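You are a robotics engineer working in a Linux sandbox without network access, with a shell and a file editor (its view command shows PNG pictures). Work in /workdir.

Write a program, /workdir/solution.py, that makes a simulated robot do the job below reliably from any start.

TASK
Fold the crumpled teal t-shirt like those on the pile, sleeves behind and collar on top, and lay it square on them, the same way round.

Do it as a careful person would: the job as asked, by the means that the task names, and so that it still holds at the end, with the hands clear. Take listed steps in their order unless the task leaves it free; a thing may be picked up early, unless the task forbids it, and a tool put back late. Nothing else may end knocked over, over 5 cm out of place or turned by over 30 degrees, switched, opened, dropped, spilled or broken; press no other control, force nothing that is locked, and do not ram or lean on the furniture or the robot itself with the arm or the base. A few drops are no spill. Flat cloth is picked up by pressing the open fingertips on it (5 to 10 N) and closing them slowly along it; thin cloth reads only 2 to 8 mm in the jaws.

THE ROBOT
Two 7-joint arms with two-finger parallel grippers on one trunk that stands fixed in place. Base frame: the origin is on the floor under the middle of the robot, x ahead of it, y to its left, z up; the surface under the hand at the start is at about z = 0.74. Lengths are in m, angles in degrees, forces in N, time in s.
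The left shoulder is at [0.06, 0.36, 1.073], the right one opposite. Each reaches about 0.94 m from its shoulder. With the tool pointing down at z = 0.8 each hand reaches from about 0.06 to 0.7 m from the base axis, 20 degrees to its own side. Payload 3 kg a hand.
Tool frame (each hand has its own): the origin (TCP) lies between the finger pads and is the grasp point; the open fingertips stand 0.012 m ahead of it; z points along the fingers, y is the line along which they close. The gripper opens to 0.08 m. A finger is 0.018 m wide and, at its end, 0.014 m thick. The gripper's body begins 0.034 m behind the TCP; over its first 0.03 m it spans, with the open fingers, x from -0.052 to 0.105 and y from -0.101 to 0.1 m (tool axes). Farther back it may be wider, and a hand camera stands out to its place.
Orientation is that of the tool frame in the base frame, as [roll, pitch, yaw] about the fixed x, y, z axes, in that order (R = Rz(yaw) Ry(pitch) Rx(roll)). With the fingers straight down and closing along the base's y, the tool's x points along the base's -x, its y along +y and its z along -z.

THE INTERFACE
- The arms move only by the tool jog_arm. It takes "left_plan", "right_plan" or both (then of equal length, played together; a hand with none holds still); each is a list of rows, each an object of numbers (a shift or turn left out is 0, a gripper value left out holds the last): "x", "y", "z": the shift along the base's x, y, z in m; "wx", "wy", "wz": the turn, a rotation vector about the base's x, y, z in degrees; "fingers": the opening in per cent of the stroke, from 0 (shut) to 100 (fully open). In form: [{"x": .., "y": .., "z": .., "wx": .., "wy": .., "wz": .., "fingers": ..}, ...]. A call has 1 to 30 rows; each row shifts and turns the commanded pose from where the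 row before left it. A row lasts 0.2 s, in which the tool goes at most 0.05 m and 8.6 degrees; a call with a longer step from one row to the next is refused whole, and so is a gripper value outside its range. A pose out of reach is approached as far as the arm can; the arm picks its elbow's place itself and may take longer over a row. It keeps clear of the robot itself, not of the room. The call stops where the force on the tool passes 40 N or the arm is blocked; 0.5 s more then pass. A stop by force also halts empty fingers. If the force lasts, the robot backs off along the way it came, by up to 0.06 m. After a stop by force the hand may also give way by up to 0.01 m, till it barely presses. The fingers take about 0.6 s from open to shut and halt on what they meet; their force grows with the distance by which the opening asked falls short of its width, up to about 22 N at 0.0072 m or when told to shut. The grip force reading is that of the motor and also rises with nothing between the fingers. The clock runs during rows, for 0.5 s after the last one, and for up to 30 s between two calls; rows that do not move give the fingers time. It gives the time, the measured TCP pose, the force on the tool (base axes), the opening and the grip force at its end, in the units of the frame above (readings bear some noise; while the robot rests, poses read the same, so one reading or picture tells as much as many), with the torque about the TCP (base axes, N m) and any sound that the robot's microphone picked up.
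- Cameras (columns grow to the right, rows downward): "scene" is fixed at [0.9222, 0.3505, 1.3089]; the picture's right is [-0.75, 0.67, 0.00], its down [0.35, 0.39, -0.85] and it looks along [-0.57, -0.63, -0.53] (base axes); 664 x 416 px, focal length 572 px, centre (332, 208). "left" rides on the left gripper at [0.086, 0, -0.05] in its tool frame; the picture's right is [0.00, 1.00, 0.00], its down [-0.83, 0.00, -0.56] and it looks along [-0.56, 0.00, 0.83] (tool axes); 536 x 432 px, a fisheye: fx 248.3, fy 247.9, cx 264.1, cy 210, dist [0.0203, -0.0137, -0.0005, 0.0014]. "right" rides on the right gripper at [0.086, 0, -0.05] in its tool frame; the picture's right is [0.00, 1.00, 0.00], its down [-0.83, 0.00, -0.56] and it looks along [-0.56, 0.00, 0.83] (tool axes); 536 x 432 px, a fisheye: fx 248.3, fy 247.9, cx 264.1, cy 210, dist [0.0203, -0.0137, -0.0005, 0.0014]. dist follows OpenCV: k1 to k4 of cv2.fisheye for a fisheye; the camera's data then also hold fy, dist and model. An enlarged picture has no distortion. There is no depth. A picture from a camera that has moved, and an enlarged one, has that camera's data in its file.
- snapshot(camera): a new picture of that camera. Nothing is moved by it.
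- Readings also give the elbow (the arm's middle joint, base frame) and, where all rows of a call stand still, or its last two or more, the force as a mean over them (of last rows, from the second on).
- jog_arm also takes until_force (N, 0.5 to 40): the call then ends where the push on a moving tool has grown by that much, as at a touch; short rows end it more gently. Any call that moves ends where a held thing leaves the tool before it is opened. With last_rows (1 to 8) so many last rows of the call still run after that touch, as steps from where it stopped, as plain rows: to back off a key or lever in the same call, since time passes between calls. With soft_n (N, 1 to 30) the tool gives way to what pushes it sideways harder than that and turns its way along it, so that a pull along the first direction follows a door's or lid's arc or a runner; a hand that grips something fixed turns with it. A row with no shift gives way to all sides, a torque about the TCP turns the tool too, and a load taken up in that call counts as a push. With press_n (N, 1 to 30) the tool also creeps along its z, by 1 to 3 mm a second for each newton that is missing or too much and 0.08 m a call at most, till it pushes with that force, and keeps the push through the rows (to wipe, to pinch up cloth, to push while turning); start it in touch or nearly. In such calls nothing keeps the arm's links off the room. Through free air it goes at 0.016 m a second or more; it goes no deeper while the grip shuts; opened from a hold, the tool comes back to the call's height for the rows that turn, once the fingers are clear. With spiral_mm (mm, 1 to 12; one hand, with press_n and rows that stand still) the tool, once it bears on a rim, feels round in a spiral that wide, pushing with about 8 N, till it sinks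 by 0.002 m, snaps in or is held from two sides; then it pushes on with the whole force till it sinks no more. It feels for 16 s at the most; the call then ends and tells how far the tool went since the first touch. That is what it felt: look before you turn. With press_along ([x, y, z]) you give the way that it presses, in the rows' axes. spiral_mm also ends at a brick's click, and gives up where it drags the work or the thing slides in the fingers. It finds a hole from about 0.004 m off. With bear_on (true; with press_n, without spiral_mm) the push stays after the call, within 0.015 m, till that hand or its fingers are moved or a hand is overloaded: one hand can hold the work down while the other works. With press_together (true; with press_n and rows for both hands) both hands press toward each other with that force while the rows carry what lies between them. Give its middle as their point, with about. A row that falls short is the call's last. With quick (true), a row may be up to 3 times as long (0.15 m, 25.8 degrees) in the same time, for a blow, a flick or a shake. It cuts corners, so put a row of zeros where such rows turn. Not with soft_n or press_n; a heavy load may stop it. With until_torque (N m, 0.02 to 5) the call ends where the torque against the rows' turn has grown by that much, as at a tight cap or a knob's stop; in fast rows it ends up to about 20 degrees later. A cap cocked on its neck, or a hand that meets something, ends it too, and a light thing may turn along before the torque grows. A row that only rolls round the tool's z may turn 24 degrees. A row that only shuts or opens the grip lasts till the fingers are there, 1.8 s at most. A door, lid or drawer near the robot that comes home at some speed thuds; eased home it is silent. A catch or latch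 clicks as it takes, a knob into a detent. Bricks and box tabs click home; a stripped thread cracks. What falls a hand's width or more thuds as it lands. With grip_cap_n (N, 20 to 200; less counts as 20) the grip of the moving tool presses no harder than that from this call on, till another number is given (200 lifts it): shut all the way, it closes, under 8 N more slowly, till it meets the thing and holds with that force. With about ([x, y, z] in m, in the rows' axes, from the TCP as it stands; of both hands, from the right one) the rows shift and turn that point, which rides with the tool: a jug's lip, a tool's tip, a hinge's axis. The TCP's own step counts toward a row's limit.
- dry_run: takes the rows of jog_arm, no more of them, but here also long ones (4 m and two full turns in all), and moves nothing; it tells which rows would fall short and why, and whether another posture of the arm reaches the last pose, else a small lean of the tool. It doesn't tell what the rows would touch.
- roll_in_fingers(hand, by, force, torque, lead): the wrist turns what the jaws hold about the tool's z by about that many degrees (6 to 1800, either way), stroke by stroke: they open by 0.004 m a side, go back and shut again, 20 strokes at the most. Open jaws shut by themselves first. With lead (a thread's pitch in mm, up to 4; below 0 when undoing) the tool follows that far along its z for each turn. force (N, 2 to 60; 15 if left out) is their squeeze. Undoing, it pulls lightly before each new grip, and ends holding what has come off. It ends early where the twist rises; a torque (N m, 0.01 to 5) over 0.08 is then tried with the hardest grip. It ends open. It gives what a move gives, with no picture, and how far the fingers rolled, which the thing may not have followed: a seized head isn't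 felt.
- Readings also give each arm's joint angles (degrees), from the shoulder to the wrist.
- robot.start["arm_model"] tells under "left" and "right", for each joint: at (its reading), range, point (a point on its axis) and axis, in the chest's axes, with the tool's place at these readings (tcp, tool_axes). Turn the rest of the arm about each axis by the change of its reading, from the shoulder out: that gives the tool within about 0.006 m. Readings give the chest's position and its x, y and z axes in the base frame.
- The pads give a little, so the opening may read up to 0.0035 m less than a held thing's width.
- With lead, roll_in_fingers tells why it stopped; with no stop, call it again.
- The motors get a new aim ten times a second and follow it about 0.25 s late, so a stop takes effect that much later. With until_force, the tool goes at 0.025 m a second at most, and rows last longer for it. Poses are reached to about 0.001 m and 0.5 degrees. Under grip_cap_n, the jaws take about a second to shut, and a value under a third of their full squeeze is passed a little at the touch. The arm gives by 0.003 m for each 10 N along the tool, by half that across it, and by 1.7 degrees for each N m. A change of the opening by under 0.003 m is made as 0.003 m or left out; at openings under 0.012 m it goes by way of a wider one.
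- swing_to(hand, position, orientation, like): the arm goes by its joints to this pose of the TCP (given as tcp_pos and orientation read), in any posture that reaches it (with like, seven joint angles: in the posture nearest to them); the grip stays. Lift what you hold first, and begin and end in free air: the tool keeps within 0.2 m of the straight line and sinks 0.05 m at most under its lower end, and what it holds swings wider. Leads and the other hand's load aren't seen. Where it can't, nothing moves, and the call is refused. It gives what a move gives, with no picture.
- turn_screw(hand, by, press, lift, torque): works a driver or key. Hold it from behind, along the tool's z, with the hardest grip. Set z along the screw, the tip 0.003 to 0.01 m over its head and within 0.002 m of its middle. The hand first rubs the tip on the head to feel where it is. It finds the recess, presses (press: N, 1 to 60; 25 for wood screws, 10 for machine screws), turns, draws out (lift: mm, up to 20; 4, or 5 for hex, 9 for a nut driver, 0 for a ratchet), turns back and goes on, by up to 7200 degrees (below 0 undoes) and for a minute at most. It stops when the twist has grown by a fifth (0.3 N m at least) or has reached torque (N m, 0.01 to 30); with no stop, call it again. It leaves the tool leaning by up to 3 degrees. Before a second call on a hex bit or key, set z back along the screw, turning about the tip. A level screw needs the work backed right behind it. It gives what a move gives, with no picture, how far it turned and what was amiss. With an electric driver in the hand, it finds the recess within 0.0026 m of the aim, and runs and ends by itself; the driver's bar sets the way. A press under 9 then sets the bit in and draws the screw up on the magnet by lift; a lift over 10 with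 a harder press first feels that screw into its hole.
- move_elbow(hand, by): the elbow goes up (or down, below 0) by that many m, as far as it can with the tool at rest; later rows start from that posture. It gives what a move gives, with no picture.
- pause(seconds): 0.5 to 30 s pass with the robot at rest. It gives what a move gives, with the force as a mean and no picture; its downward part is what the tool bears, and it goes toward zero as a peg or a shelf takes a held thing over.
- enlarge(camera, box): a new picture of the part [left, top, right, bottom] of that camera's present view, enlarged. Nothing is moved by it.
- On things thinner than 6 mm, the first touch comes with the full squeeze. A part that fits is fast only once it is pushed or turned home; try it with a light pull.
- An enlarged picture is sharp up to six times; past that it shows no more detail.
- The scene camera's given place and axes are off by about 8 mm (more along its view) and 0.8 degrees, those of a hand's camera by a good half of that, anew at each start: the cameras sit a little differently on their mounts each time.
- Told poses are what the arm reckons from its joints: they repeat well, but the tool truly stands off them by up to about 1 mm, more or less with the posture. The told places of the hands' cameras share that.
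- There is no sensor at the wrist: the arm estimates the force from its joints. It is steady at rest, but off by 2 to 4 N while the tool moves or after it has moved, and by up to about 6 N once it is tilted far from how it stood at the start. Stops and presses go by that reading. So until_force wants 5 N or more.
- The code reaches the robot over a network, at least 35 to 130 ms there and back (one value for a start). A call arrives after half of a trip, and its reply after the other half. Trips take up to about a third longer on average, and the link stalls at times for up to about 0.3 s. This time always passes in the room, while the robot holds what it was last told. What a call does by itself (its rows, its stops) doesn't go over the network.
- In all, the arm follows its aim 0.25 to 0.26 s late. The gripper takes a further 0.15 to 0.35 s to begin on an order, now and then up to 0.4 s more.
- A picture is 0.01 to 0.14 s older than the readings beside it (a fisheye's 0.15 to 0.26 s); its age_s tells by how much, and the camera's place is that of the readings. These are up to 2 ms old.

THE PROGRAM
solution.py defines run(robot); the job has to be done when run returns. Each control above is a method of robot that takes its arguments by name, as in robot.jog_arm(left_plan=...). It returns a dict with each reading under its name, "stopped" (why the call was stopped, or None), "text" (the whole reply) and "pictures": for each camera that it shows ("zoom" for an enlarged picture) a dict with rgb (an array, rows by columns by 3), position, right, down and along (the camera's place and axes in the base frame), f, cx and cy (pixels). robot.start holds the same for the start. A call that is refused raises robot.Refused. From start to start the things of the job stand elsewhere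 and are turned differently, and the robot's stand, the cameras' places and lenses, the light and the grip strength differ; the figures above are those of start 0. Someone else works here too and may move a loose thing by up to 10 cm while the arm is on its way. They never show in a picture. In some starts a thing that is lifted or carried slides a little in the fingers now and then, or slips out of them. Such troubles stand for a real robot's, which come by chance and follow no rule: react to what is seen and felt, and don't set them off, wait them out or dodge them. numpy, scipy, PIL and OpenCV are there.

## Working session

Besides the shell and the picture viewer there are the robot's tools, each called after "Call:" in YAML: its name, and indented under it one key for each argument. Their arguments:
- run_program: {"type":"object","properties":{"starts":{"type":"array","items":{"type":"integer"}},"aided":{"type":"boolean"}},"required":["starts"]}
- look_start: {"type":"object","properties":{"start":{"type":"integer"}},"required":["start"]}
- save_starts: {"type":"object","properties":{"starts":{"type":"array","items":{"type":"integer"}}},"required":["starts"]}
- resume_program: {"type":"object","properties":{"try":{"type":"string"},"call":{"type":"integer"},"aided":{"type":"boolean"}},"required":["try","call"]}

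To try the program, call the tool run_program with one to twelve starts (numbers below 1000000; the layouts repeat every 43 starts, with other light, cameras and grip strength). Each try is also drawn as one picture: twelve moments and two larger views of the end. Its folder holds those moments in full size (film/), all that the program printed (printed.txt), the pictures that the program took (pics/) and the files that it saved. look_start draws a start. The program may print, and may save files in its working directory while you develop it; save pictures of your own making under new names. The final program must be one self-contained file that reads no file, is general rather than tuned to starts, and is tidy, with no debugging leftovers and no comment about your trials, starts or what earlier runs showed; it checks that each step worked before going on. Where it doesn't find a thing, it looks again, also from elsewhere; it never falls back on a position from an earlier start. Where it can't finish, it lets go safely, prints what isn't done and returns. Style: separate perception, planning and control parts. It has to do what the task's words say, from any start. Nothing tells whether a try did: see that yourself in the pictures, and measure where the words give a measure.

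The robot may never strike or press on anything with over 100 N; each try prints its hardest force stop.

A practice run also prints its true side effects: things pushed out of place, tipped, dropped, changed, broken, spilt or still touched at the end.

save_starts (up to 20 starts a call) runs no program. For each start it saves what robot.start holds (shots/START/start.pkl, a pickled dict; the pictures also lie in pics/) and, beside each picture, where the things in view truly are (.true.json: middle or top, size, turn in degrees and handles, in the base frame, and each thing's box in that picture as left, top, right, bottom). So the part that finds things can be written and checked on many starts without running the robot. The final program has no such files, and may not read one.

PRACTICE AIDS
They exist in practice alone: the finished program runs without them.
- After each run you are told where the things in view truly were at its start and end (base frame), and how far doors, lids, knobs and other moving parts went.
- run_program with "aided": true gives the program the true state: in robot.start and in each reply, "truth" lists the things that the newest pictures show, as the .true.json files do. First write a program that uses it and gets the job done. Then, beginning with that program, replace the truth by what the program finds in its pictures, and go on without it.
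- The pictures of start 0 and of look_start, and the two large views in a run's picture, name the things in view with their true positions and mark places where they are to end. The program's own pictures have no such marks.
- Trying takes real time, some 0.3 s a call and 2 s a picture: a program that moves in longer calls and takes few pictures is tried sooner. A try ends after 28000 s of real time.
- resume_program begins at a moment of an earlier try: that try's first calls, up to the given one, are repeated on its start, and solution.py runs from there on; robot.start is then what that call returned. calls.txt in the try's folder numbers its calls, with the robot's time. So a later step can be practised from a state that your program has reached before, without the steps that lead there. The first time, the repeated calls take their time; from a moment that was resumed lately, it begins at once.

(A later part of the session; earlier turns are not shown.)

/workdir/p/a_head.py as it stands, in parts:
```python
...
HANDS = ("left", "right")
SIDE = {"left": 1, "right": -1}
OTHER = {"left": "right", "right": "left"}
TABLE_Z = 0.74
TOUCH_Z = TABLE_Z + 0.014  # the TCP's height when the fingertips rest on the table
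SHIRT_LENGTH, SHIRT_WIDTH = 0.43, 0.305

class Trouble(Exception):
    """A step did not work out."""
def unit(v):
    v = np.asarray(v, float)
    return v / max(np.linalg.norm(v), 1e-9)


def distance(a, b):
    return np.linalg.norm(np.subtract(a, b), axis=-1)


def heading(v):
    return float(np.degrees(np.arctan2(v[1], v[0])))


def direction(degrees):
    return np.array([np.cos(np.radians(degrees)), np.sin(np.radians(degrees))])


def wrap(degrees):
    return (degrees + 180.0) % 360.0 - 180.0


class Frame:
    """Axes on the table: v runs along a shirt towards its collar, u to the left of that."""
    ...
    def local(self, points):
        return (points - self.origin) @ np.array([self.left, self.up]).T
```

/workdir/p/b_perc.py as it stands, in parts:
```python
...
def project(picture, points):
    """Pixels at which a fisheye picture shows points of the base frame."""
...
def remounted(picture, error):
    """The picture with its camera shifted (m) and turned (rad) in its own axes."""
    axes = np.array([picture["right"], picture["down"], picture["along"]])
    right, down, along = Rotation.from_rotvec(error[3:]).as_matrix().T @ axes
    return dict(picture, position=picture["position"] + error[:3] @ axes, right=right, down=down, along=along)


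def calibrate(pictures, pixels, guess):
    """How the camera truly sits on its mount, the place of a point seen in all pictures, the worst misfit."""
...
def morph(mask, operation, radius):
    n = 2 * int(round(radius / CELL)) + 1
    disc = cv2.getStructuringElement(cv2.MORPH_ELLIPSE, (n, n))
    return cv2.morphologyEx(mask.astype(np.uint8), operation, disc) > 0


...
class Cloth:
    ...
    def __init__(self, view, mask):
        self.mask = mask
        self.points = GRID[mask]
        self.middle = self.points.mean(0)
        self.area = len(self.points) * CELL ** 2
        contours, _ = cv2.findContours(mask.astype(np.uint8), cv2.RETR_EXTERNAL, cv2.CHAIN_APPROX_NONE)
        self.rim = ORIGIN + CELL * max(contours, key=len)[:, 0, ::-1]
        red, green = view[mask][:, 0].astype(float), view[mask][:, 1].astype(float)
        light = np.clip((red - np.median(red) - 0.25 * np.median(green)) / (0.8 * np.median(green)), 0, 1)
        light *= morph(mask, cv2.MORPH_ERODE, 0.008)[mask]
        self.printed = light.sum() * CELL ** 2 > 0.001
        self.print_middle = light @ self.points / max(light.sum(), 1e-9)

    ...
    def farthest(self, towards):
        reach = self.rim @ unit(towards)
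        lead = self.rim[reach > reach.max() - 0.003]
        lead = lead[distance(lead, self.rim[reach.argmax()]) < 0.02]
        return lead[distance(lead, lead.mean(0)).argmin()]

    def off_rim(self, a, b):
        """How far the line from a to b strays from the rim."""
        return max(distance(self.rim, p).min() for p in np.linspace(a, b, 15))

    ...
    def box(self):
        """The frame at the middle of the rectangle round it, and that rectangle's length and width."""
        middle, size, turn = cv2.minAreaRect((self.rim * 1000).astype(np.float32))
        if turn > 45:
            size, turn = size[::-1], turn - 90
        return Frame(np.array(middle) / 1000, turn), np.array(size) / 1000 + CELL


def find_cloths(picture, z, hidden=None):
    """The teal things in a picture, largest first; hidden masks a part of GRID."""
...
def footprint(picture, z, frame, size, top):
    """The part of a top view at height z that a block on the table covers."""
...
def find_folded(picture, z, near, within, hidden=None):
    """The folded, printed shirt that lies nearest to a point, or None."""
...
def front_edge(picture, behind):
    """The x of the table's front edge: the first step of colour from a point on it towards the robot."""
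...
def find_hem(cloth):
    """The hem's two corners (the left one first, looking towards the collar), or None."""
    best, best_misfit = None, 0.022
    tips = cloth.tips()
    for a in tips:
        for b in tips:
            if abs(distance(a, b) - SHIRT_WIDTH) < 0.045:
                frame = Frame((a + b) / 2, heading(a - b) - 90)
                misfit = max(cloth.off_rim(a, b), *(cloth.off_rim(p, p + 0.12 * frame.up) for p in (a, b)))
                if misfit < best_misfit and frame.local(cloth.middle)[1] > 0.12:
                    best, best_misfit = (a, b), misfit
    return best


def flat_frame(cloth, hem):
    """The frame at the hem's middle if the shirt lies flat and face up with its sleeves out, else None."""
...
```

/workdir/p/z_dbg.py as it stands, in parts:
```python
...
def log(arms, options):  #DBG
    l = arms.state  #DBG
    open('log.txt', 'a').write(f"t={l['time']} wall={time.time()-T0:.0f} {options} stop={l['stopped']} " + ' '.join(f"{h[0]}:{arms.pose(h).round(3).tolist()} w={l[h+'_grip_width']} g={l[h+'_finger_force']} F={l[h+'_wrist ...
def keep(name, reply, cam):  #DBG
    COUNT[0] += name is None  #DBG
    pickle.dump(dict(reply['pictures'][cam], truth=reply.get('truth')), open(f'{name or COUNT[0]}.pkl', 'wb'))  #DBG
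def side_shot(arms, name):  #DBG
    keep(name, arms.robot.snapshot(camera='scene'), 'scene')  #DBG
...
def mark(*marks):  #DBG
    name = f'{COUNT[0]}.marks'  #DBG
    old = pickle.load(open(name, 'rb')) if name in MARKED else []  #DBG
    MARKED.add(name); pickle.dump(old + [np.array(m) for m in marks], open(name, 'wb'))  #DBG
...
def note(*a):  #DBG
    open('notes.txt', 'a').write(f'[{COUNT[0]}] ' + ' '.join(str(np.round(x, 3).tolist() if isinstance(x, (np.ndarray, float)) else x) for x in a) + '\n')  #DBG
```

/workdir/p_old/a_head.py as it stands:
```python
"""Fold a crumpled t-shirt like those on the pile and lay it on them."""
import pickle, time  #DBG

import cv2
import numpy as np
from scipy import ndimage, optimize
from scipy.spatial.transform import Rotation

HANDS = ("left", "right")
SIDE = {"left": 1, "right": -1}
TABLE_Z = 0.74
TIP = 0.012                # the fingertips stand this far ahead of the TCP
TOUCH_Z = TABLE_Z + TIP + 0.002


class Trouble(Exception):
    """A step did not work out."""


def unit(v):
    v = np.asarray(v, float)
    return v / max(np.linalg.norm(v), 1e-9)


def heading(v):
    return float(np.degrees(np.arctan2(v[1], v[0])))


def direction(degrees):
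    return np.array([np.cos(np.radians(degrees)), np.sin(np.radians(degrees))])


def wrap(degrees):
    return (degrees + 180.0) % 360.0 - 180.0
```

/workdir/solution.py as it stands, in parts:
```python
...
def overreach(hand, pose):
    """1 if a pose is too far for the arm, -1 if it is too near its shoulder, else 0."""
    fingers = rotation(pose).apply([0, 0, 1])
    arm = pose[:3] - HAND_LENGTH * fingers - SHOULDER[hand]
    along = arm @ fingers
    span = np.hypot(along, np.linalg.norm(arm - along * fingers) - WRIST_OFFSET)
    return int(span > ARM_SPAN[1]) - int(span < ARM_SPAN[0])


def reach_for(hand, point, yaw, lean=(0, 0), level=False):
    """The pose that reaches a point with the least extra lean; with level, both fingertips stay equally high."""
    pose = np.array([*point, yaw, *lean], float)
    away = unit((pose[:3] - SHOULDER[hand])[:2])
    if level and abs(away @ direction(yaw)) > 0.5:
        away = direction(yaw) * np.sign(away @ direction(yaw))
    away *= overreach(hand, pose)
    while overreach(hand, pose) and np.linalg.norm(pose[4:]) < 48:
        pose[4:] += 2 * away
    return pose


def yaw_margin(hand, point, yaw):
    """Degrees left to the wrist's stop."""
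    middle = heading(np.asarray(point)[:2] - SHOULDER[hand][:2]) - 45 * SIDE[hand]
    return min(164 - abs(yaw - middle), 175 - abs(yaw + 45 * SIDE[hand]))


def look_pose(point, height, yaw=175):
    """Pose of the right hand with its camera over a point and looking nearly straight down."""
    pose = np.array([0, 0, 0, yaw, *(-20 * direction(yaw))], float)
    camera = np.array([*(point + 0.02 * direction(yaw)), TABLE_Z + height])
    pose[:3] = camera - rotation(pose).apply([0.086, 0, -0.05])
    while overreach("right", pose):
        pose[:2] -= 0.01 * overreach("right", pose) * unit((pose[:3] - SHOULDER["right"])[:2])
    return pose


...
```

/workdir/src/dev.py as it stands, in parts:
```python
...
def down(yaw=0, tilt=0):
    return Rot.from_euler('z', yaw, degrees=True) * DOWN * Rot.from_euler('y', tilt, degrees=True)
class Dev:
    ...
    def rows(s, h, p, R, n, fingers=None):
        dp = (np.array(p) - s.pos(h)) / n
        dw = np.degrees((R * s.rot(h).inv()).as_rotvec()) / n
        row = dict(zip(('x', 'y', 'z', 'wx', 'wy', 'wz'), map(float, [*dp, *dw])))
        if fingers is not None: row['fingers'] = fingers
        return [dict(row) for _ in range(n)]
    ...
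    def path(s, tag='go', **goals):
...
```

```bash
cd /workdir; sed -i 's/self.printed = light.sum() \* CELL \*\* 2 > 0.001/self.printed = light.sum() * CELL ** 2 > 0.0004/; s/best, best_misfit = None, 0.022/best, best_misfit = None, 0.03/' p/b_perc.py; sed -i 's/SHIRT_LENGTH, SHIRT_WIDTH = 0.43, 0.305/SHIRT_LENGTH, SHIRT_WIDTH = 0.43, 0.31/' p/a_head.py
cat > p/c_plan.py <<'EOF'

# ------------------------------------------------------------------ planning
# A pose is [x, y, z, yaw, lean x, lean y]: the fingers point down, turned by
# yaw, and then lean by so many degrees towards the base's x and y.
# A path is a list of {hand: pose}.

SHOULDER = {hand: np.array([0.06, 0.36 * SIDE[hand], 1.073]) for hand in HANDS}
ARM_SPAN, WRIST_OFFSET, HAND_LENGTH = (0.235, 0.708), 0.088, 0.207
FINGERS_DOWN = Rotation.from_euler("y", 180, degrees=True)


def rotation(pose):
    lean = Rotation.from_rotvec([pose[5], -pose[4], 0], degrees=True)
    return lean * Rotation.from_euler("z", pose[3], degrees=True) * FINGERS_DOWN


def pose_of(hand, position, orientation):
    turn = Rotation.from_euler("xyz", orientation, degrees=True)
    fingers = turn.apply([0, 0, 1])
    lean = unit(fingers[:2]) * np.degrees(np.arccos(np.clip(-fingers[2], -1, 1)))
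    upright = Rotation.from_rotvec([-lean[1], lean[0], 0], degrees=True) * turn
    middle = -45.0 * SIDE[hand]
    yaw = middle + wrap(heading(upright.apply([0, 1, 0])) - 90 - middle)
    return np.array([*position, yaw, *lean])


def overreach(hand, pose):
    """1 if a pose is too far for the arm, -1 if it is too near its shoulder, else 0."""
    fingers = rotation(pose).apply([0, 0, 1])
    arm = pose[:3] - HAND_LENGTH * fingers - SHOULDER[hand]
    along = arm @ fingers
    span = np.hypot(along, np.linalg.norm(arm - along * fingers) - WRIST_OFFSET)
    return int(span > ARM_SPAN[1]) - int(span < ARM_SPAN[0])


def reach_for(hand, point, yaw, lean=(0, 0), level=False):
    """The pose that reaches a point with the least extra lean; with level, both fingertips stay equally high."""
    pose = np.array([*point, yaw, *lean], float)
    away = unit((pose[:3] - SHOULDER[hand])[:2])
    if level and abs(away @ direction(yaw)) > 0.5:
        away = direction(yaw) * np.sign(away @ direction(yaw))
    away *= overreach(hand, pose)
    while overreach(hand, pose) and np.linalg.norm(pose[4:]) < 48:
        pose[4:] += 2 * away
    return pose


def clears_table(pose):
    """Whether the gripper's body stays above fingertips that rest on the table."""
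    corners = [[x, y, -0.046] for x in (-0.035, 0.105) for y in (-0.04, 0.04)] + \
              [[x, y, -0.046] for x in (-0.035, 0.035) for y in (-0.1, 0.1)]
    return rotation(pose).apply(corners)[:, 2].min() > 0.004


def yaw_margin(hand, point, yaw):
    """Degrees left to the wrist's stop."""
    middle = heading(np.asarray(point)[:2] - SHOULDER[hand][:2]) - 45 * SIDE[hand]
    return min(164 - abs(yaw - middle), 175 - abs(yaw + 45 * SIDE[hand]))


def look_pose(point, height, yaw):
    """Pose of the right hand with its camera over a point and looking nearly straight down."""
    pose = np.array([0, 0, 0, yaw, *(-20 * direction(yaw))], float)
    camera = np.array([*(point + 0.02 * direction(yaw)), TABLE_Z + height])
    pose[:3] = camera - rotation(pose).apply([0.086, 0, -0.05])
    while overreach("right", pose):
        pose[:2] -= 0.01 * overreach("right", pose) * unit((pose[:3] - SHOULDER["right"])[:2])
    return pose


class Site:
    """The pile, and the parts of the table that the work uses."""

    def __init__(self, pile, size, top, edge):
        self.pile, self.size, self.top = pile, size, top
        self.home = None  # where the pile belongs, while it stands elsewhere
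        self.edge = edge
        self.near_x = max(edge + 0.03, 0.34)
        self.hem_x = max(edge + 0.025, min(pile.origin[0] - 0.055, 0.45))
        self.clear_y = pile.origin[1] + size[1] / 2 + 0.04
        self.shirt = np.array([pile.origin[0], self.clear_y + 0.15])  # where to look for it

    def suits(self, frame):
        """Whether a flat shirt with this frame lies where it can be folded."""
        return abs(frame.yaw) < 7 and abs(frame.origin[1]) < 0.04 and abs(frame.origin[0] - self.hem_x) < 0.025


class Grip:
    """A place to pinch. The jaws close across yaw; inward points to more cloth."""

    def __init__(self, hand, point, yaw, inward, lean=(0, 0), turn=0.0):
        self.hand, self.point, self.yaw, self.inward, self.lean = hand, point, yaw, inward, lean
        self.turn = turn  # how far the hand turns once the cloth hangs

    def pose(self, z, by=0.0):
        return reach_for(self.hand, [*(self.point + by), z], self.yaw, self.lean, level=True)

    def reachable(self):
        pose = self.pose(TOUCH_Z)
        return not overreach(self.hand, pose) and clears_table(pose)


def tip_grip(cloth, hand, tip, final):
    """The grip on a tip of the cloth that is to point along the heading final once it hangs."""
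    outward, _ = cloth.tip(tip)
    turn = wrap(final - heading(outward))
    grips = [Grip(hand, tip - 0.012 * outward, heading(outward) + 90 * k, -outward, turn=turn) for k in range(-5, 6, 2)]

    def merit(grip):
        margin = min(yaw_margin(hand, tip, grip.yaw), yaw_margin(hand, [0.5, 0.15 * SIDE[hand]], grip.yaw + turn))
        return min(margin, 5), grip.reachable(), margin

    return max(grips, key=merit)


def pair_grips(cloth, tips, final):
    """Grips on two tips, the left hand's first; they are to point along final and its mirror image."""
    return [tip_grip(cloth, hand, tip, final * SIDE[hand]) for hand, tip in zip(HANDS, tips)]


def can_take(grips):
    """Whether the hands reach a pair of grips without crossing."""
    return all(grip.reachable() for grip in grips) and unit(grips[0].point - grips[1].point)[1] > -0.45


def hanging_grip(cloth, first=None):
    """The grip by which the right hand hangs the shirt: a given tip, else the sharpest on its own side."""
    rim = cloth.rim[::3]
    rim = sorted(rim, key=lambda p: cloth.tip(p)[1] + (p[1] < cloth.middle[1]), reverse=True)
    for tip in ([] if first is None else [first]) + rim:
        grip = tip_grip(cloth, "right", tip, 90)
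        if grip.reachable():
            return grip
    raise Trouble("the shirt is out of reach")


def apex_pair(cloth):
    """Of a shirt folded along its diagonal: two neighbouring corners, and whether they are the hem's."""
    left, right = cloth.farthest([0, 1]), cloth.farthest([0, -1])
    apex = cloth.farthest([1, 0])
    for pair in ((left, apex), (apex, right)):
        if abs(distance(*pair) - SHIRT_WIDTH) < 0.04 and cloth.off_rim(*pair) < 0.022:
            return pair, True
    if distance(apex, right) > distance(apex, left):
        return (cloth.farthest([1, 0.4]), right), False
    return (left, cloth.farthest([1, -0.4])), False


def trailing_path(site, grip):
    """Hangs the shirt from one hand and trails it out to the left."""
    x, y, yaw = site.near_x + 0.1, site.clear_y, grip.yaw + grip.turn
    points = ([x, y + 0.1, TABLE_Z + 0.54], [x, y, TABLE_Z + 0.48], [x, y + 0.5, TOUCH_Z + 0.011])
    return [{grip.hand: grip.pose(TOUCH_Z + 0.2, [0, 0.03])}] + [{grip.hand: reach_for(grip.hand, p, yaw)} for p in points]


def laying_paths(site, grips, y, drop, sense, end_x):
    """Two paths: hang the shirt between the hands, then lay it down moving along sense * x to end_x."""
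    left, right = (grip.point for grip in grips)
    half = (distance(left, right) - 0.01) / 2

    def held(middle, z, share=1.0):
        across = direction(90 + (1 - share) * wrap(heading(left - right) - 90))
        return {g.hand: reach_for(g.hand, [*(middle + SIDE[g.hand] * half * across), z], g.yaw + share * g.turn)
                for g in grips}

    start, middle = (left + right) / 2, np.array([site.near_x + 0.13, y])
    lift = [held(start + (middle - start) * t, TOUCH_Z + 0.08 + drop * t, t) for t in (0, 0.33, 0.67, 1)]
    high, x = TABLE_Z + drop + 0.03, max(end_x - sense * (drop + 0.04), site.edge + 0.01)
    while any(overreach(hand, pose) or np.linalg.norm(pose[4:]) > 44 for hand, pose in held([x, y], high).items()):
        x += 0.005 * np.sign(middle[0] - x)
    line = np.linspace([x, y, high], [end_x, y, TOUCH_Z + 0.006], 5)
    return lift, [held(p[:2], p[2]) for p in line]


def side_fold(cloth, frame, far, widths):
    """Grips and paths that fold one side under, along a line with these half widths at hem and shoulder."""
    near, inward = OTHER[far], -SIDE[far] * frame.left
    u_hem, u_shoulder = SIDE[far] * np.asarray(widths)
    shoulder = frame.at(u_shoulder, cloth.span(frame, u=0.93 * u_shoulder)[1] - 0.014)
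    hem = frame.at(u_hem, cloth.span(frame, u=u_hem)[0] + 0.013)
    grips = [Grip(far, shoulder, frame.yaw - 180 * SIDE[far], -frame.up), Grip(near, hem, frame.yaw, frame.up)]
    lifts = {far: 0.125, near: 0.085 + 0.09 - widths[0]}

    def at(aside, up, share=0.0, rise=0.0):
        return {g.hand: g.pose(TOUCH_Z + up + rise * lifts[g.hand], (aside + share * lifts[g.hand]) * inward) for g in grips}

    fold = [at(0, 0, 0.375, 0.5), at(0, 0, 0.75, 1), at(0, 0, 0.95, 1), at(0.02, 0.022), at(0.006, 0.008)]
    return grips, fold, [at(-0.015, 0.018), at(-0.02, 0.11)]


def hem_fold(cloth, frame, length):
    """Grips and paths that fold the lower part of a strip under and leave this length on top."""
    v = frame.local(cloth.rim)[:, 1].max() - length
    drop = v - cloth.span(frame, u=0)[0] + 0.005
    grips = [Grip(hand, frame.at(u - 0.032 * SIDE[hand], v), frame.yaw - 90 * SIDE[hand], -SIDE[hand] * frame.left,
                  lean=-14 * SIDE[hand] * frame.left) for hand, u in zip(HANDS, cloth.span(frame, v=v)[::-1])]

    def at(ahead, up):
        return {g.hand: g.pose(TOUCH_Z + up, ahead * frame.up) for g in grips}

    fold = [at(0.375 * drop, 0.45 * drop), at(0.75 * drop, 0.9 * drop), at(drop, drop), at(0.5 * drop, 0.52 * drop),
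            at(0.02, 0.04), at(0, 0.012)]
    return grips, fold, [at(-0.02, 0.022), at(-0.025, 0.11)]


def stacking(site, cloth):
    """Grips and paths that draw the packet by its fold onto the pile in front of it."""
    frame, size = cloth.box()
    pile, rise = site.pile, site.top - TABLE_Z
    spots = {}
    for hand in HANDS:
        u = SIDE[hand] * (size[1] / 2 - 0.028)
        spots[hand] = u, cloth.span(frame, u=u)[0] + 0.016
    grips = [Grip(hand, frame.at(*spots[hand]), frame.yaw - 90 * SIDE[hand], frame.up, lean=-10 * SIDE[hand] * frame.left)
             for hand in HANDS]

    def at(share, up, back=0.0):
        poses = {g.hand: g.pose(TOUCH_Z + up, share * (pile.at(*spots[g.hand]) - g.point) - back * pile.up) for g in grips}
        return {hand: pose + [0, 0, 0, share * (pile.yaw - frame.yaw), 0, 0] for hand, pose in poses.items()}

    carry = [at(0.04, rise + 0.035), at(0.85, rise + 0.035), at(1, rise + 0.012)]
    return grips, carry, [at(1, rise + 0.022, 0.02), at(1, rise + 0.11, 0.025)]


def pushing_path(site, towards, by, loaded):
    """The right hand comes down beside the pile, pushes it with its open fingers and leaves."""
    along_x = towards[0] != 0
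    lean = 30 * towards if loaded else np.zeros(2)
    yaw = 180 if along_x else -90 * towards[1]
    touch = site.pile.origin - towards * (site.size[0 if along_x else 1] / 2 + (0.014 if loaded else 0.009))

    def at(ahead, z):
        return {"right": reach_for("right", [*(touch + ahead * towards), z], yaw, lean, level=True)}

    low = TOUCH_Z + 0.004
    return [at(-0.02, low + 0.14), at(-0.02, low + 0.06)], [at(-0.02, low)], \
           [at(by / 2, low), at(by, low)], [at(by - 0.02, low + 0.005), at(by - 0.02, low + 0.14)]

EOF
cat > p/d_ctrl.py <<'EOF'

# ------------------------------------------------------------------- control

ROW_KEYS = ("x", "y", "z", "wx", "wy", "wz")
FULLY_OPEN = 0.08
PARK = {hand: np.array([0.36, 0.06 + 0.36 * SIDE[hand], 1.1, -45 * SIDE[hand], 0, 0]) for hand in HANDS}


class Arms:
    """Moves the two arms along paths and keeps their newest readings."""

    def __init__(self, robot):
        self.robot = robot
        self.state = robot.start
        self.mount_error = np.zeros(6)

    def pose(self, hand):
        return pose_of(hand, self.state[hand + "_tcp_pos"], self.state[hand + "_orientation"])

    def holds(self, hand):
        return 0.0004 < self.state[hand + "_grip_width"] < 0.015

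    def jog(self, plans, **options):
        self.state = self.robot.jog_arm(**{hand + "_plan": rows for hand, rows in plans.items()}, **options)
        log(self, options)  #DBG
        if self.state["stopped"] and "until_force" not in options:
            raise Trouble(self.state["stopped"])

    def follow(self, path, step=0.045, opening=None, **options):
        """Takes the hands along a path in rows of at most step."""
        here = {hand: self.pose(hand) for hand in path[0]}
        plans = {hand: [] for hand in here}
        for goals in path:
            moves = {hand: goals[hand] - here[hand] for hand in here}
            count = max(int(np.ceil(max(np.linalg.norm(m[:3]) / step, np.linalg.norm(m[3:]) / 8.3, 1)))
                        for m in moves.values())
            for hand, move in moves.items():
                for _ in range(count):
                    after = here[hand] + move / count
                    turn = (rotation(after) * rotation(here[hand]).inv()).as_rotvec(degrees=True)
                    row = dict(zip(ROW_KEYS, map(float, [*move[:3] / count, *turn])))
                    plans[hand].append(row if opening is None else dict(row, fingers=100 * opening / FULLY_OPEN))
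                    here[hand] = after
        for first in range(0, len(plans[hand]), 30):
            self.jog({hand: rows[first:first + 30] for hand, rows in plans.items()}, **options)
            if self.state["stopped"]:
                return
        for hand, goal in here.items():
            if distance(self.pose(hand)[:3], goal[:3]) > 0.015:
                raise Trouble(f"the {hand} arm fell short")

    def open(self, hands, opening):
        self.jog({hand: [{"fingers": 100 * opening / FULLY_OPEN}] for hand in hands})

    def rise(self, hands, z):
        poses = {hand: self.pose(hand) for hand in hands}
        self.follow([{hand: reach_for(hand, [*p[:2], max(z, p[2])], p[3], p[4:]) for hand, p in poses.items()}])

    def park(self, hand):
        """Takes a hand out of the way, and turns its elbow away from the other arm."""
        if distance(self.pose(hand), PARK[hand]) > 3 or distance(self.pose(hand)[:3], PARK[hand][:3]) > 0.02:
            self.follow([{hand: PARK[hand]}], opening=FULLY_OPEN)
        if abs(self.state[hand + "_joint angles"][2] - 10) > 10:
            inward = -SIDE[hand] * heading(PARK[hand][:2] - SHOULDER[hand][:2])
            self.state = self.robot.swing_to(hand=hand, position=self.state[hand + "_tcp_pos"],
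                                             orientation=self.state[hand + "_orientation"],
                                             like=[inward - 10, -35, 10, 150, 0, 60, inward - 45])
            log(self, 'swing ' + str(self.state[hand + "_joint angles"]))  #DBG

    def pinch(self, grips, opening, floor=TOUCH_Z):
        """Presses the open fingertips on the cloth and closes them; after a miss, tries further in."""
        mark(*[g.point for g in grips])  #DBG
        order = sorted(grips, key=lambda grip: grip.point[0] + 0.1 * (grip.hand == "right"), reverse=True)
        if order[0].hand == "left":
            self.park("right")
        for grip in order:
            self.follow([{grip.hand: grip.pose(floor + 0.11)}], opening=opening)
        self.follow([{grip.hand: grip.pose(floor + 0.04) for grip in grips}])
        for depth in (0, 0.008, 0.016):
            self.follow([{grip.hand: grip.pose(floor + 0.007, depth * grip.inward) for grip in grips}], until_force=12)
            self.jog({grip.hand: [{}] * 4 + [{"fingers": 0}] for grip in grips}, press_n=7)
            note('  pinch', {g.hand: (self.pose(g.hand).round(3).tolist(), self.state[g.hand + "_grip_width"]) for g in grips})  #DBG
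            grips = [grip for grip in grips if not self.holds(grip.hand)]
            if not grips:
                return
            self.follow([{grip.hand: grip.pose(floor + 0.025) for grip in grips}], opening=opening)
        raise Trouble("the fingers caught no cloth")

    def shake(self, axis, stroke=0.14):
        steps = [stroke / 2, -stroke, stroke, -stroke, stroke, -stroke / 2]
        self.jog({hand: [{axis: step} for step in steps] for hand in HANDS}, quick=True)

    def let_go(self, floor=TOUCH_Z):
        """Lowers what the hands still hold, opens them and takes them away."""
        holding = [hand for hand in HANDS if self.holds(hand)]
        poses = {hand: self.pose(hand) for hand in holding}
        if any(pose[2] > floor + 0.1 for pose in poses.values()):
            self.follow([{hand: reach_for(hand, [*p[:2], floor + 0.1], p[3]) for hand, p in poses.items()}])
        self.open(HANDS, 0.03)
        self.rise(HANDS, floor + 0.13)
        for hand in sorted(HANDS, key=lambda hand: self.pose(hand)[0]):
            self.park(hand)

    def look(self, point, height=0.45, yaw=175):
        """A picture from above a point, taken by the right hand's camera."""
        for hand in ("right", "left") if self.pose("left")[0] > self.pose("right")[0] + 0.15 else ("left",):
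            self.park(hand)
        self.follow([{"right": look_pose(np.asarray(point), height, yaw)}], opening=FULLY_OPEN)
        self.robot.pause(seconds=0.5)
        reply = self.robot.snapshot(camera="right")
        picture = remounted(reply["pictures"]["right"], self.mount_error)
        keep(None, dict(reply, pictures={'right': dict(picture, centre=np.round(point, 2))}), 'right')  #DBG
        return picture

EOF
cat > p/e_job.py <<'EOF'

# ------------------------------------------------------------------- the job

VIEWPOINTS = ((0.58, -0.4), (0.58, -0.1), (0.58, 0.15), (0.45, -0.6))
LYING_Z = TABLE_Z + 0.01   # the height of the outline of a spread shirt,
FOLDED_Z = TABLE_Z + 0.025  # of a folded one or the pile,
STACK_Z = TABLE_Z + 0.045   # and of a folded one on the pile


def survey(arms):
    """Finds the pile and the table's edge, and calibrates the camera on the pile's print."""
    for point in VIEWPOINTS:
        pile = find_folded(arms.look(point, 0.5), STACK_Z, point, 0.45)
        if pile is None:
            continue
        pictures, pixels = [], []
        for aside, height, yaw in ((0, 0.45, 175), (0.2, 0.42, 175), (0.2, 0.42, 0), (0, 0.42, 0)):
            picture = arms.look(pile.middle + [0, aside], height, yaw)
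            seen = find_folded(picture, STACK_Z, pile.middle, 0.06)
            if seen is not None:
                pictures.append(picture)
                pixels.append(project(picture, np.array([*seen.print_middle, STACK_Z])))
        if len(pictures) < 3:
            continue
        error, print_middle, misfit = calibrate(pictures, pixels, [*pile.print_middle, STACK_Z])
        pictures = [remounted(picture, error) for picture in pictures]
        pile = find_folded(pictures[0], FOLDED_Z, pile.middle, 0.06)
        if pile is None or misfit > 2:
            continue
        frame, size = pile.box()
        edges = [front_edge(picture, frame.at(u, -size[0] / 2 - 0.04)) for picture in pictures[:2] for u in (0, 0.15, 0.3)]
        edges = [edge for edge in edges if edge is not None]
        note('cal', len(pictures), error * 1000, print_middle, misfit, 'pile', frame.origin, frame.yaw, size, 'edges', np.array(edges))  #DBG
        if edges:
            arms.mount_error = error
            return Site(frame, size, print_middle[2], float(np.median(edges)))
    raise Trouble("the pile was not found")


def see_shirt(arms, site, z=LYING_Z, height=0.45):
    """The shirt, seen from about straight above it."""
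    points = [site.shirt, *VIEWPOINTS]
    for _ in range(len(points) + 2):
        point = points.pop(0)
        picture = arms.look(point, height)
        if site.home is None:
            pile = find_folded(picture, FOLDED_Z, site.pile.origin, 0.13)
            if pile is not None and distance(pile.box()[0].origin, site.pile.origin) > 0.03:
                site.pile = pile.box()[0]
        found = find_cloths(picture, z, footprint(picture, z, site.pile, site.size + 0.02, site.top))
        if found:
            site.shirt = found[0].middle
            if distance(site.shirt, point) < 0.1:
                return found[0]
            points.insert(0, site.shirt)
        if not points:
            break
    raise Trouble("the shirt was not found")


def see_pile(arms, site, z, hidden=None):
    """The pile, with whatever lies on it."""
    for aside in (0, 0.12, -0.08):
        pile = find_folded(arms.look(site.pile.origin + [0, aside], 0.42), z, site.pile.origin, 0.16, hidden)
        if pile is not None:
            return pile
    raise Trouble("the pile was not found again")


def trail_out(arms, site, grip, floor=TOUCH_Z):
    """Hangs the shirt from one hand and lays it out lengthwise: its far end is then a corner."""
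    arms.pinch([grip], 0.034, floor)
    arms.follow(trailing_path(site, grip))
    arms.open([grip.hand], 0.022)
    arms.rise([grip.hand], TOUCH_Z + 0.11)
    site.shirt = np.array([site.near_x + 0.1, site.clear_y + 0.28])


def lay_out(arms, site, grips, y, drop, sense, end_x, shake=True):
    """Hangs the shirt between the hands and lays it down again."""
    if not can_take(grips):
        raise Trouble("the hands cannot take these corners")
    lift, lay = laying_paths(site, grips, y, drop, sense, end_x)
    arms.pinch(grips, 0.028)
    arms.follow(lift)
    for axis in "zx" if shake else "":
        arms.shake(axis)
    arms.follow(lay[:1])
    arms.follow(lay[1:])
    arms.open(HANDS, 0.022)
    arms.rise(HANDS, TOUCH_Z + 0.11)
    site.shirt = np.array([end_x - sense * drop / 2, y])


def lay_by_hem(arms, site, grips):
    lay_out(arms, site, grips, 0, SHIRT_LENGTH, -1, site.hem_x + 0.01)


def spread(arms, site):
    """Gets the shirt flat and face up with its collar away from the robot; returns it and its frame."""
    state, hem_tries = "heap", 0
    for _ in range(16):
        cloth = see_shirt(arms, site)
        hem = find_hem(cloth)
        frame = flat_frame(cloth, hem) if hem and cloth.printed else None
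        if frame and site.suits(frame):
            return cloth, frame
        y = min(site.clear_y + 0.325, 0)
        note('spread', state, 'hem', hem and np.array(hem), 'printed', cloth.printed, 'area', cloth.area)  #DBG
        try:
            if hem:
                face_down = not cloth.printed and cloth.area > 0.9 * SHIRT_LENGTH * SHIRT_WIDTH
                corners = hem[::-1] if face_down else hem
                grips = pair_grips(cloth, corners, 135)
                if can_take(grips) and hem_tries < 3:
                    state, hem_tries = "heap", hem_tries + 1
                    lay_by_hem(arms, site, grips)
                else:
                    state, hem_tries = "long", 0
                    trail_out(arms, site, hanging_grip(cloth, corners[0]))
            elif state == "heap":
                state, hem_tries = "long", 0
                trail_out(arms, site, hanging_grip(cloth))
            elif state == "long":
                state = "triangle"
                grips = pair_grips(cloth, (cloth.farthest([0, 1]), cloth.farthest([0, -1])), 90)
                lay_out(arms, site, grips, y, 0.27, -1, site.near_x + 0.04, shake=False)
            else:
                state = "heap"
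                corners, is_hem = apex_pair(cloth)
                if is_hem:
                    lay_by_hem(arms, site, pair_grips(cloth, corners, 135))
                else:
                    lay_out(arms, site, pair_grips(cloth, corners, 90), y, 0.32, 1, site.near_x + 0.34)
        except Trouble as trouble:
            print(f"Spreading the shirt again: {trouble}.")
            note('trouble', trouble)  #DBG
            state = "heap"
            arms.let_go()
    raise Trouble("the shirt would not lie flat")


def handle(arms, plan, opening, step):
    """Pinches, carries, lets go and brushes off the cloth."""
    grips, carry, leave = plan
    arms.pinch(grips, opening)
    arms.follow(carry, step=step)
    arms.open(HANDS, 0.016)
    arms.follow(leave)


def fold(arms, site, cloth, frame):
    """Folds both sides and then the lower half under; returns the packet."""
    widths = site.size[1] / 2 - np.array([0.015, 0.007])
    for far in ("right", "left"):
        for hand in HANDS:
            arms.park(hand)
        handle(arms, side_fold(cloth, frame, far, widths), 0.028, 0.025)
        before, cloth = cloth, see_shirt(arms, site)
        frame = Frame(frame.at(frame.local(cloth.print_middle)[0] - frame.local(before.print_middle)[0], 0), frame.yaw)
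        sides = np.array([cloth.span(frame, v=v) for v in np.linspace(0.04, 0.36, 5)])
        note('sides', sides.T, 'moved', cloth.print_middle - before.print_middle)  #DBG
        if not cloth.printed or np.abs(np.abs(sides[:, int(far == "left")]) - site.size[1] / 2).max() > 0.035:
            raise Trouble(f"the {far} side did not fold under")
    handle(arms, hem_fold(cloth, frame, site.size[0] + 0.006), 0.032, 0.025)
    site.shirt = frame.at(0, SHIRT_LENGTH - site.size[0] / 2)
    packet = see_shirt(arms, site, FOLDED_Z, 0.4)
    frame, size = packet.box()
    note('packet', frame.origin, frame.yaw, size, packet.area / size.prod(), frame.local(packet.print_middle))  #DBG
    if not packet.printed or np.abs(size - site.size).max() > 0.025:
        raise Trouble("the packet is not neat")
    return packet


def slide_pile(arms, site, goal, axes, loaded, hidden=None):
    """Pushes the pile to a goal, along one axis after the other."""
    for axis in axes:
        towards = np.eye(2)[axis] * np.sign((goal - site.pile.origin)[axis])
        for _ in range(3):
            by = (goal - site.pile.origin) @ towards
            if by < 0.01:
                break
            approach, lower, push, leave = pushing_path(site, towards, by, loaded)
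            arms.follow(approach, opening=FULLY_OPEN)
            arms.follow(lower, until_force=12)
            if not arms.state["stopped"]:
                arms.follow(push, step=0.015)
                site.pile = Frame(site.pile.origin + by * towards, site.pile.yaw)
            arms.follow(leave if not arms.state["stopped"] else approach[:1])
            site.pile = see_pile(arms, site, STACK_Z if loaded else FOLDED_Z, hidden).box()[0]
            note('pushed', towards, by, site.pile.origin, site.pile.yaw)  #DBG
    if distance(site.pile.origin, goal) > 0.04:
        raise Trouble("the pile did not slide where it should")


def stack(arms, site, packet):
    """Fetches the pile to the packet and draws the packet onto it."""
    frame, size = packet.box()
    site.pile = see_pile(arms, site, FOLDED_Z).box()[0]
    site.home = site.pile
    goal = frame.at(0, -(size[0] + site.size[0]) / 2 - 0.035)
    goal[0] = min(goal[0], site.pile.origin[0])
    slide_pile(arms, site, goal, (0, 1), False, morph(packet.mask, cv2.MORPH_DILATE, 0.014))
    site.shirt = packet.middle
    packet = see_shirt(arms, site, FOLDED_Z, 0.4)
    handle(arms, stacking(site, packet), 0.04, 0.02)
    top = see_pile(arms, site, STACK_Z)
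    frame, size = top.box()
    note('stacked', site.pile.local(frame.origin), frame.yaw - site.pile.yaw, size, site.pile.local(top.print_middle))  #DBG


def run(robot):
    arms = Arms(robot)
    site = survey(arms)
    packet = fold(arms, site, *spread(arms, site))
    stack(arms, site, packet)
    slide_pile(arms, site, site.home.origin, (1, 0), True)
    arms.let_go()
EOF
cat > build.sh <<'EOF'
cat p/a_head.py p/b_perc.py p/c_plan.py p/d_ctrl.py p/e_job.py p/z_dbg.py $1 > solution.py && python3 -m py_compile solution.py
EOF
cat >> p/z_dbg.py <<'EOF'

_run = run  #DBG
def run(robot):  #DBG
    try: (globals().get('main') or _run)(robot)  #DBG
    except Exception as e:  #DBG
        import traceback; note(traceback.format_exc()); print(repr(e)[:100])  #DBG
EOF
cat > exp.py <<'EOF'
def main(robot):
    arms = Arms(robot); arms.mount_error = np.array([6.232, 2.406, 0.732, 3.647, -7.16, 1.267]) / 1000
    site = Site(Frame([0.498, -0.397], 1), np.array([0.227, 0.188]), 0.785, 0.26)
    site.shirt = np.array([0.74, 0])
    packet = see_shirt(arms, site, FOLDED_Z, 0.4); frame, size = packet.box()
    note('packet', frame.origin, frame.yaw, size, packet.area / size.prod(), frame.local(packet.print_middle))
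    note(see_pile(arms, site, FOLDED_Z).box()[1])
    stack(arms, site, packet)
    side_shot(arms, 's1')
    slide_pile(arms, site, site.home.origin, (1, 0), True)
    arms.let_go()
EOF
sh build.sh exp.py
```

```text
(no output)
```

Call:
resume_program:
  try: "runs/032_start2"
  call: 136
  aided: true

```text
start 2: the program ran to its end; ended at 380 s after 52 calls; force stops 0; side effects: none; picture: runs/035_start2/film.png
truly, at the start (base frame, m): teal t-shirt middle [0.484, -0.093, 0.766], its own corners (two of the hem, then the upper outer ends) [[0.429, -0.194, 0.742], [0.418, -0.02, 0.747], [0.475, -0.052, 0.741], [0.479, -0.139, 0.741]], the middle of its top edge [0.5, -0.024, 0.751], 22% lying open; folded teal t-shirt middle [0.5, -0.397, 0.771], turned -89.0 degrees; folded teal t-shirt middle [0.51, -0.393, 0.75], turned -91.0 degrees
truly, at the end (base frame, m): teal t-shirt middle [0.465, -0.39, 0.796], its own corners (two of the hem, then the upper outer ends) [[0.548, -0.33, 0.793], [0.543, -0.462, 0.798], [0.518, -0.447, 0.802], [0.49, -0.353, 0.791]], the middle of its top edge [0.572, -0.409, 0.792], 30% lying open; folded teal t-shirt middle [0.452, -0.386, 0.771], turned -93.0 degrees; folded teal t-shirt middle [0.475, -0.396, 0.75], turned -93.0 degrees
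Trouble('stopped in row 6 (right hand): the arm was blocked (forearm on something outside); the comm
```

```bash
cd /workdir; cat runs/035*/notes.txt; ls runs/035*; grep swing runs/035*/log.txt | cut -c1-120
```

```text
[1] packet [0.743, -0.002] 0.0 [0.224, 0.206] 0.88 [-0.009, -0.035]
[2] [0.226, 0.188]
[4] pushed [-1.0, -0.0] 0.017 [0.475, -0.398] 1.193
[5] pushed [0.0, 1.0] 0.396 [0.484, -0.002] 0.0
[6]   pinch {'left': ([0.658, 0.072, 0.757, -89.674, 0.353, -9.898], 0.0049), 'right': ([0.656, -0.076, 0.758, 89.864, 0.42, 10.199], 0.0039)}
[7] stacked [-0.0, -0.015] -2.603 [0.241, 0.229] [-0.011, -0.056]
[7] Traceback (most recent call last):
  File "solution.py", line 843, in run
    try: (globals().get('main') or _run)(robot)  #DBG
         ~~~~~~~~~~~~~~~~~~~~~~~~~~~~~~~^^^^^^^
  File "solution.py", line 855, in main
    slide_pile(arms, site, site.home.origin, (1, 0), True)
    ~~~~~~~~~~^^^^^^^^^^^^^^^^^^^^^^^^^^^^^^^^^^^^^^^^^^^^
  File "solution.py", line 792, in slide_pile
    site.pile = see_pile(arms, site, STACK_Z if loaded else FOLDED_Z, hidden).box()[0]
                ~~~~~~~~^^^^^^^^^^^^^^^^^^^^^^^^^^^^^^^^^^^^^^^^^^^^^^^^^^^^^
  File "solution.py", line 666, in see_pile
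    pile = find_folded(arms.look(site.pile.origin + [0, aside], 0.42), z, site.pile.origin, 0.16, hidden)
                       ~~~~~~~~~^^^^^^^^^^^^^^^^^^^^^^^^^^^^^^^^^^^^^
  File "solution.py", line 596, in look
    self.follow([{"right": look_pose(np.asarray(point), height, yaw)}], opening=FULLY_OPEN)
    ~~~~~~~~~~~^^^^^^^^^^^^^^^^^^^^^^^^^^^^^^^^^^^^^^^^^^^^^^^^^^^^^^^^^^^^^^^^^^^^^^^^^^^^
  File "solution.py", line 533, in follow
    self.jog({hand: rows[first:first + 30] for hand, rows in plans.items()}, **options)
    ~~~~~~~~^^^^^^^^^^^^^^^^^^^^^^^^^^^^^^^^^^^^^^^^^^^^^^^^^^^^^^^^^^^^^^^^^^^^^^^^^^^
  File "solution.py", line 515, in jog
    raise Trouble(self.state["stopped"])
<run_path>.Trouble: stopped in row 6 (right hand): the arm was blocked (forearm on something outside); the commanded pose is now the measured one

1.pkl
2.pkl
3.pkl
4.pkl
5.pkl
6.marks
6.pkl
7.pkl
calls.txt
film
film.png
log.txt
notes.txt
pics
printed.txt
s1.pkl
solution.py
t=277.6 wall=1 swing [-10.9, -46.6, -0.3, 155.1, -0.3, 71.4, -55.9] stop=None l:[0.36, 0.42, 1.1, -45.0, 0.141, 0.141] w
t=280.5 wall=2 swing [-10.8, -46.6, -0.4, 155.1, -0.4, 71.4, -55.9] stop=None l:[0.36, 0.42, 1.1, -44.9, 0.141, 0.142] w
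t=286.0 wall=5 swing [-10.8, -46.6, -0.4, 155.1, -0.4, 71.4, -55.9] stop=None l:[0.36, 0.42, 1.1, -44.9, 0.141, 0.142] w
t=297.6 wall=11 swing [-10.8, -46.7, -0.5, 155.1, -0.4, 71.5, -55.9] stop=None l:[0.36, 0.42, 1.1, -44.9, 0.141, 0.142] 
t=320.6 wall=25 swing [-10.8, -46.6, -0.5, 155.1, -0.4, 71.4, -55.9] stop=None l:[0.36, 0.421, 1.1, -44.9, 0.141, 0.142]
t=330.4 wall=30 swing [-10.8, -46.6, -0.5, 155.1, -0.5, 71.4, -55.9] stop=None l:[0.36, 0.421, 1.1, -44.9, 0.141, 0.142]
```

```bash
cd /workdir; HALF=0.3 COLS=4 python3 tools/m.py 35 450 ^5 ^6 ^7 s1; tail -12 runs/035*/log.txt | sed 's/l:.*r:/r:/' | cut -c1-260
```

```text
t=343.4 wall=44 {'until_force': 12} stop=None r:[0.654, -0.077, 0.761, 90.183, 0.167, 9.801] w=0.0395 g=0.0 F=[2.2, -0.4, 1.4] left joints allow a turn about the tool's z of: [170.0, 0.0] | right joints allow a turn about the tool's z of: [50.0, -170.0]
t=349.7 wall=73 {'press_n': 7} stop=None r:[0.656, -0.076, 0.758, 89.864, 0.42, 10.199] w=0.0039 g=13.4 F=[2.8, 0.4, 7.2] left joints allow a turn about the tool's z of: [170.0, 0.0] | right joints allow a turn about the tool's z of: [10.0, -170.0]
t=353.9 wall=96 {} stop=None r:[0.392, -0.077, 0.808, 90.043, -0.502, 9.9] w=0.0039 g=12.2 F=[1.1, 0.6, 0.9] left joints allow a turn about the tool's z of: [200.0, -40.0] | right joints allow a turn about the tool's z of: [220.0, -200.0]
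t=355.1 wall=101 {} stop=None r:[0.392, -0.077, 0.808, 90.043, -0.502, 9.9] w=0.0159 g=0.1 F=[0.9, 0.1, 1.2] left joints allow a turn about the tool's z of: [200.0, -40.0] | right joints allow a turn about the tool's z of: [220.0, -200.0]
t=356.4 wall=106 {} stop=None r:[0.37, -0.077, 0.909, 90.183, 0.166, 10.001] w=0.0159 g=0.0 F=[0.3, -0.4, -0.6] left joints allow a turn about the tool's z of: [140.0, -210.0] | right joints allow a turn about the tool's z of: [180.0, -200.0]
t=358.8 wall=108 {} stop=None r:[0.37, -0.077, 0.909, 90.183, 0.166, 10.001] w=0.0159 g=0.0 F=[1.5, -1.2, 0.4] left joints allow a turn about the tool's z of: [210.0, -230.0]
t=361.5 wall=109 {} stop=None r:[0.401, 0.006, 1.084, 175.265, 19.916, -1.842] w=0.0798 g=0.0 F=[1.3, 0.7, 0.8] right joints allow a turn about the tool's z of: [230.0, -110.0]
t=366.1 wall=112 {} stop=None r:[0.484, 0.126, 0.818, 89.454, -0.106, -30.1] w=0.0798 g=0.1 F=[1.4, -0.7, 1.0] right joints allow a turn about the tool's z of: [180.0, -190.0]
t=369.8 wall=116 {'until_force': 12} stop=None r:[0.484, 0.125, 0.758, 90.127, 0.157, -30.1] w=0.0798 g=0.0 F=[1.9, 0.4, -1.3] right joints allow a turn about the tool's z of: [180.0, -190.0]
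t=376.2 wall=151 {} stop=None r:[0.483, -0.288, 0.758, 90.221, -0.159, -29.601] w=0.0798 g=0.0 F=[1.9, 0.5, 0.5] right joints allow a turn about the tool's z of: [220.0, -180.0]
t=377.9 wall=156 {} stop=None r:[0.484, -0.268, 0.898, 90.053, 0.209, -29.9] w=0.0798 g=0.2 F=[0.3, -1.6, 0.9] right joints allow a turn about the tool's z of: [230.0, -160.0]
t=380.2 wall=157 {} stop=stopped in row 6 (right hand): the arm was blocked (forearm on something outside); the commanded pose is now the measured one r: 1 | stopped in row 6 (right hand): the arm was blocked (forearm on something outside); the commanded pose 
```

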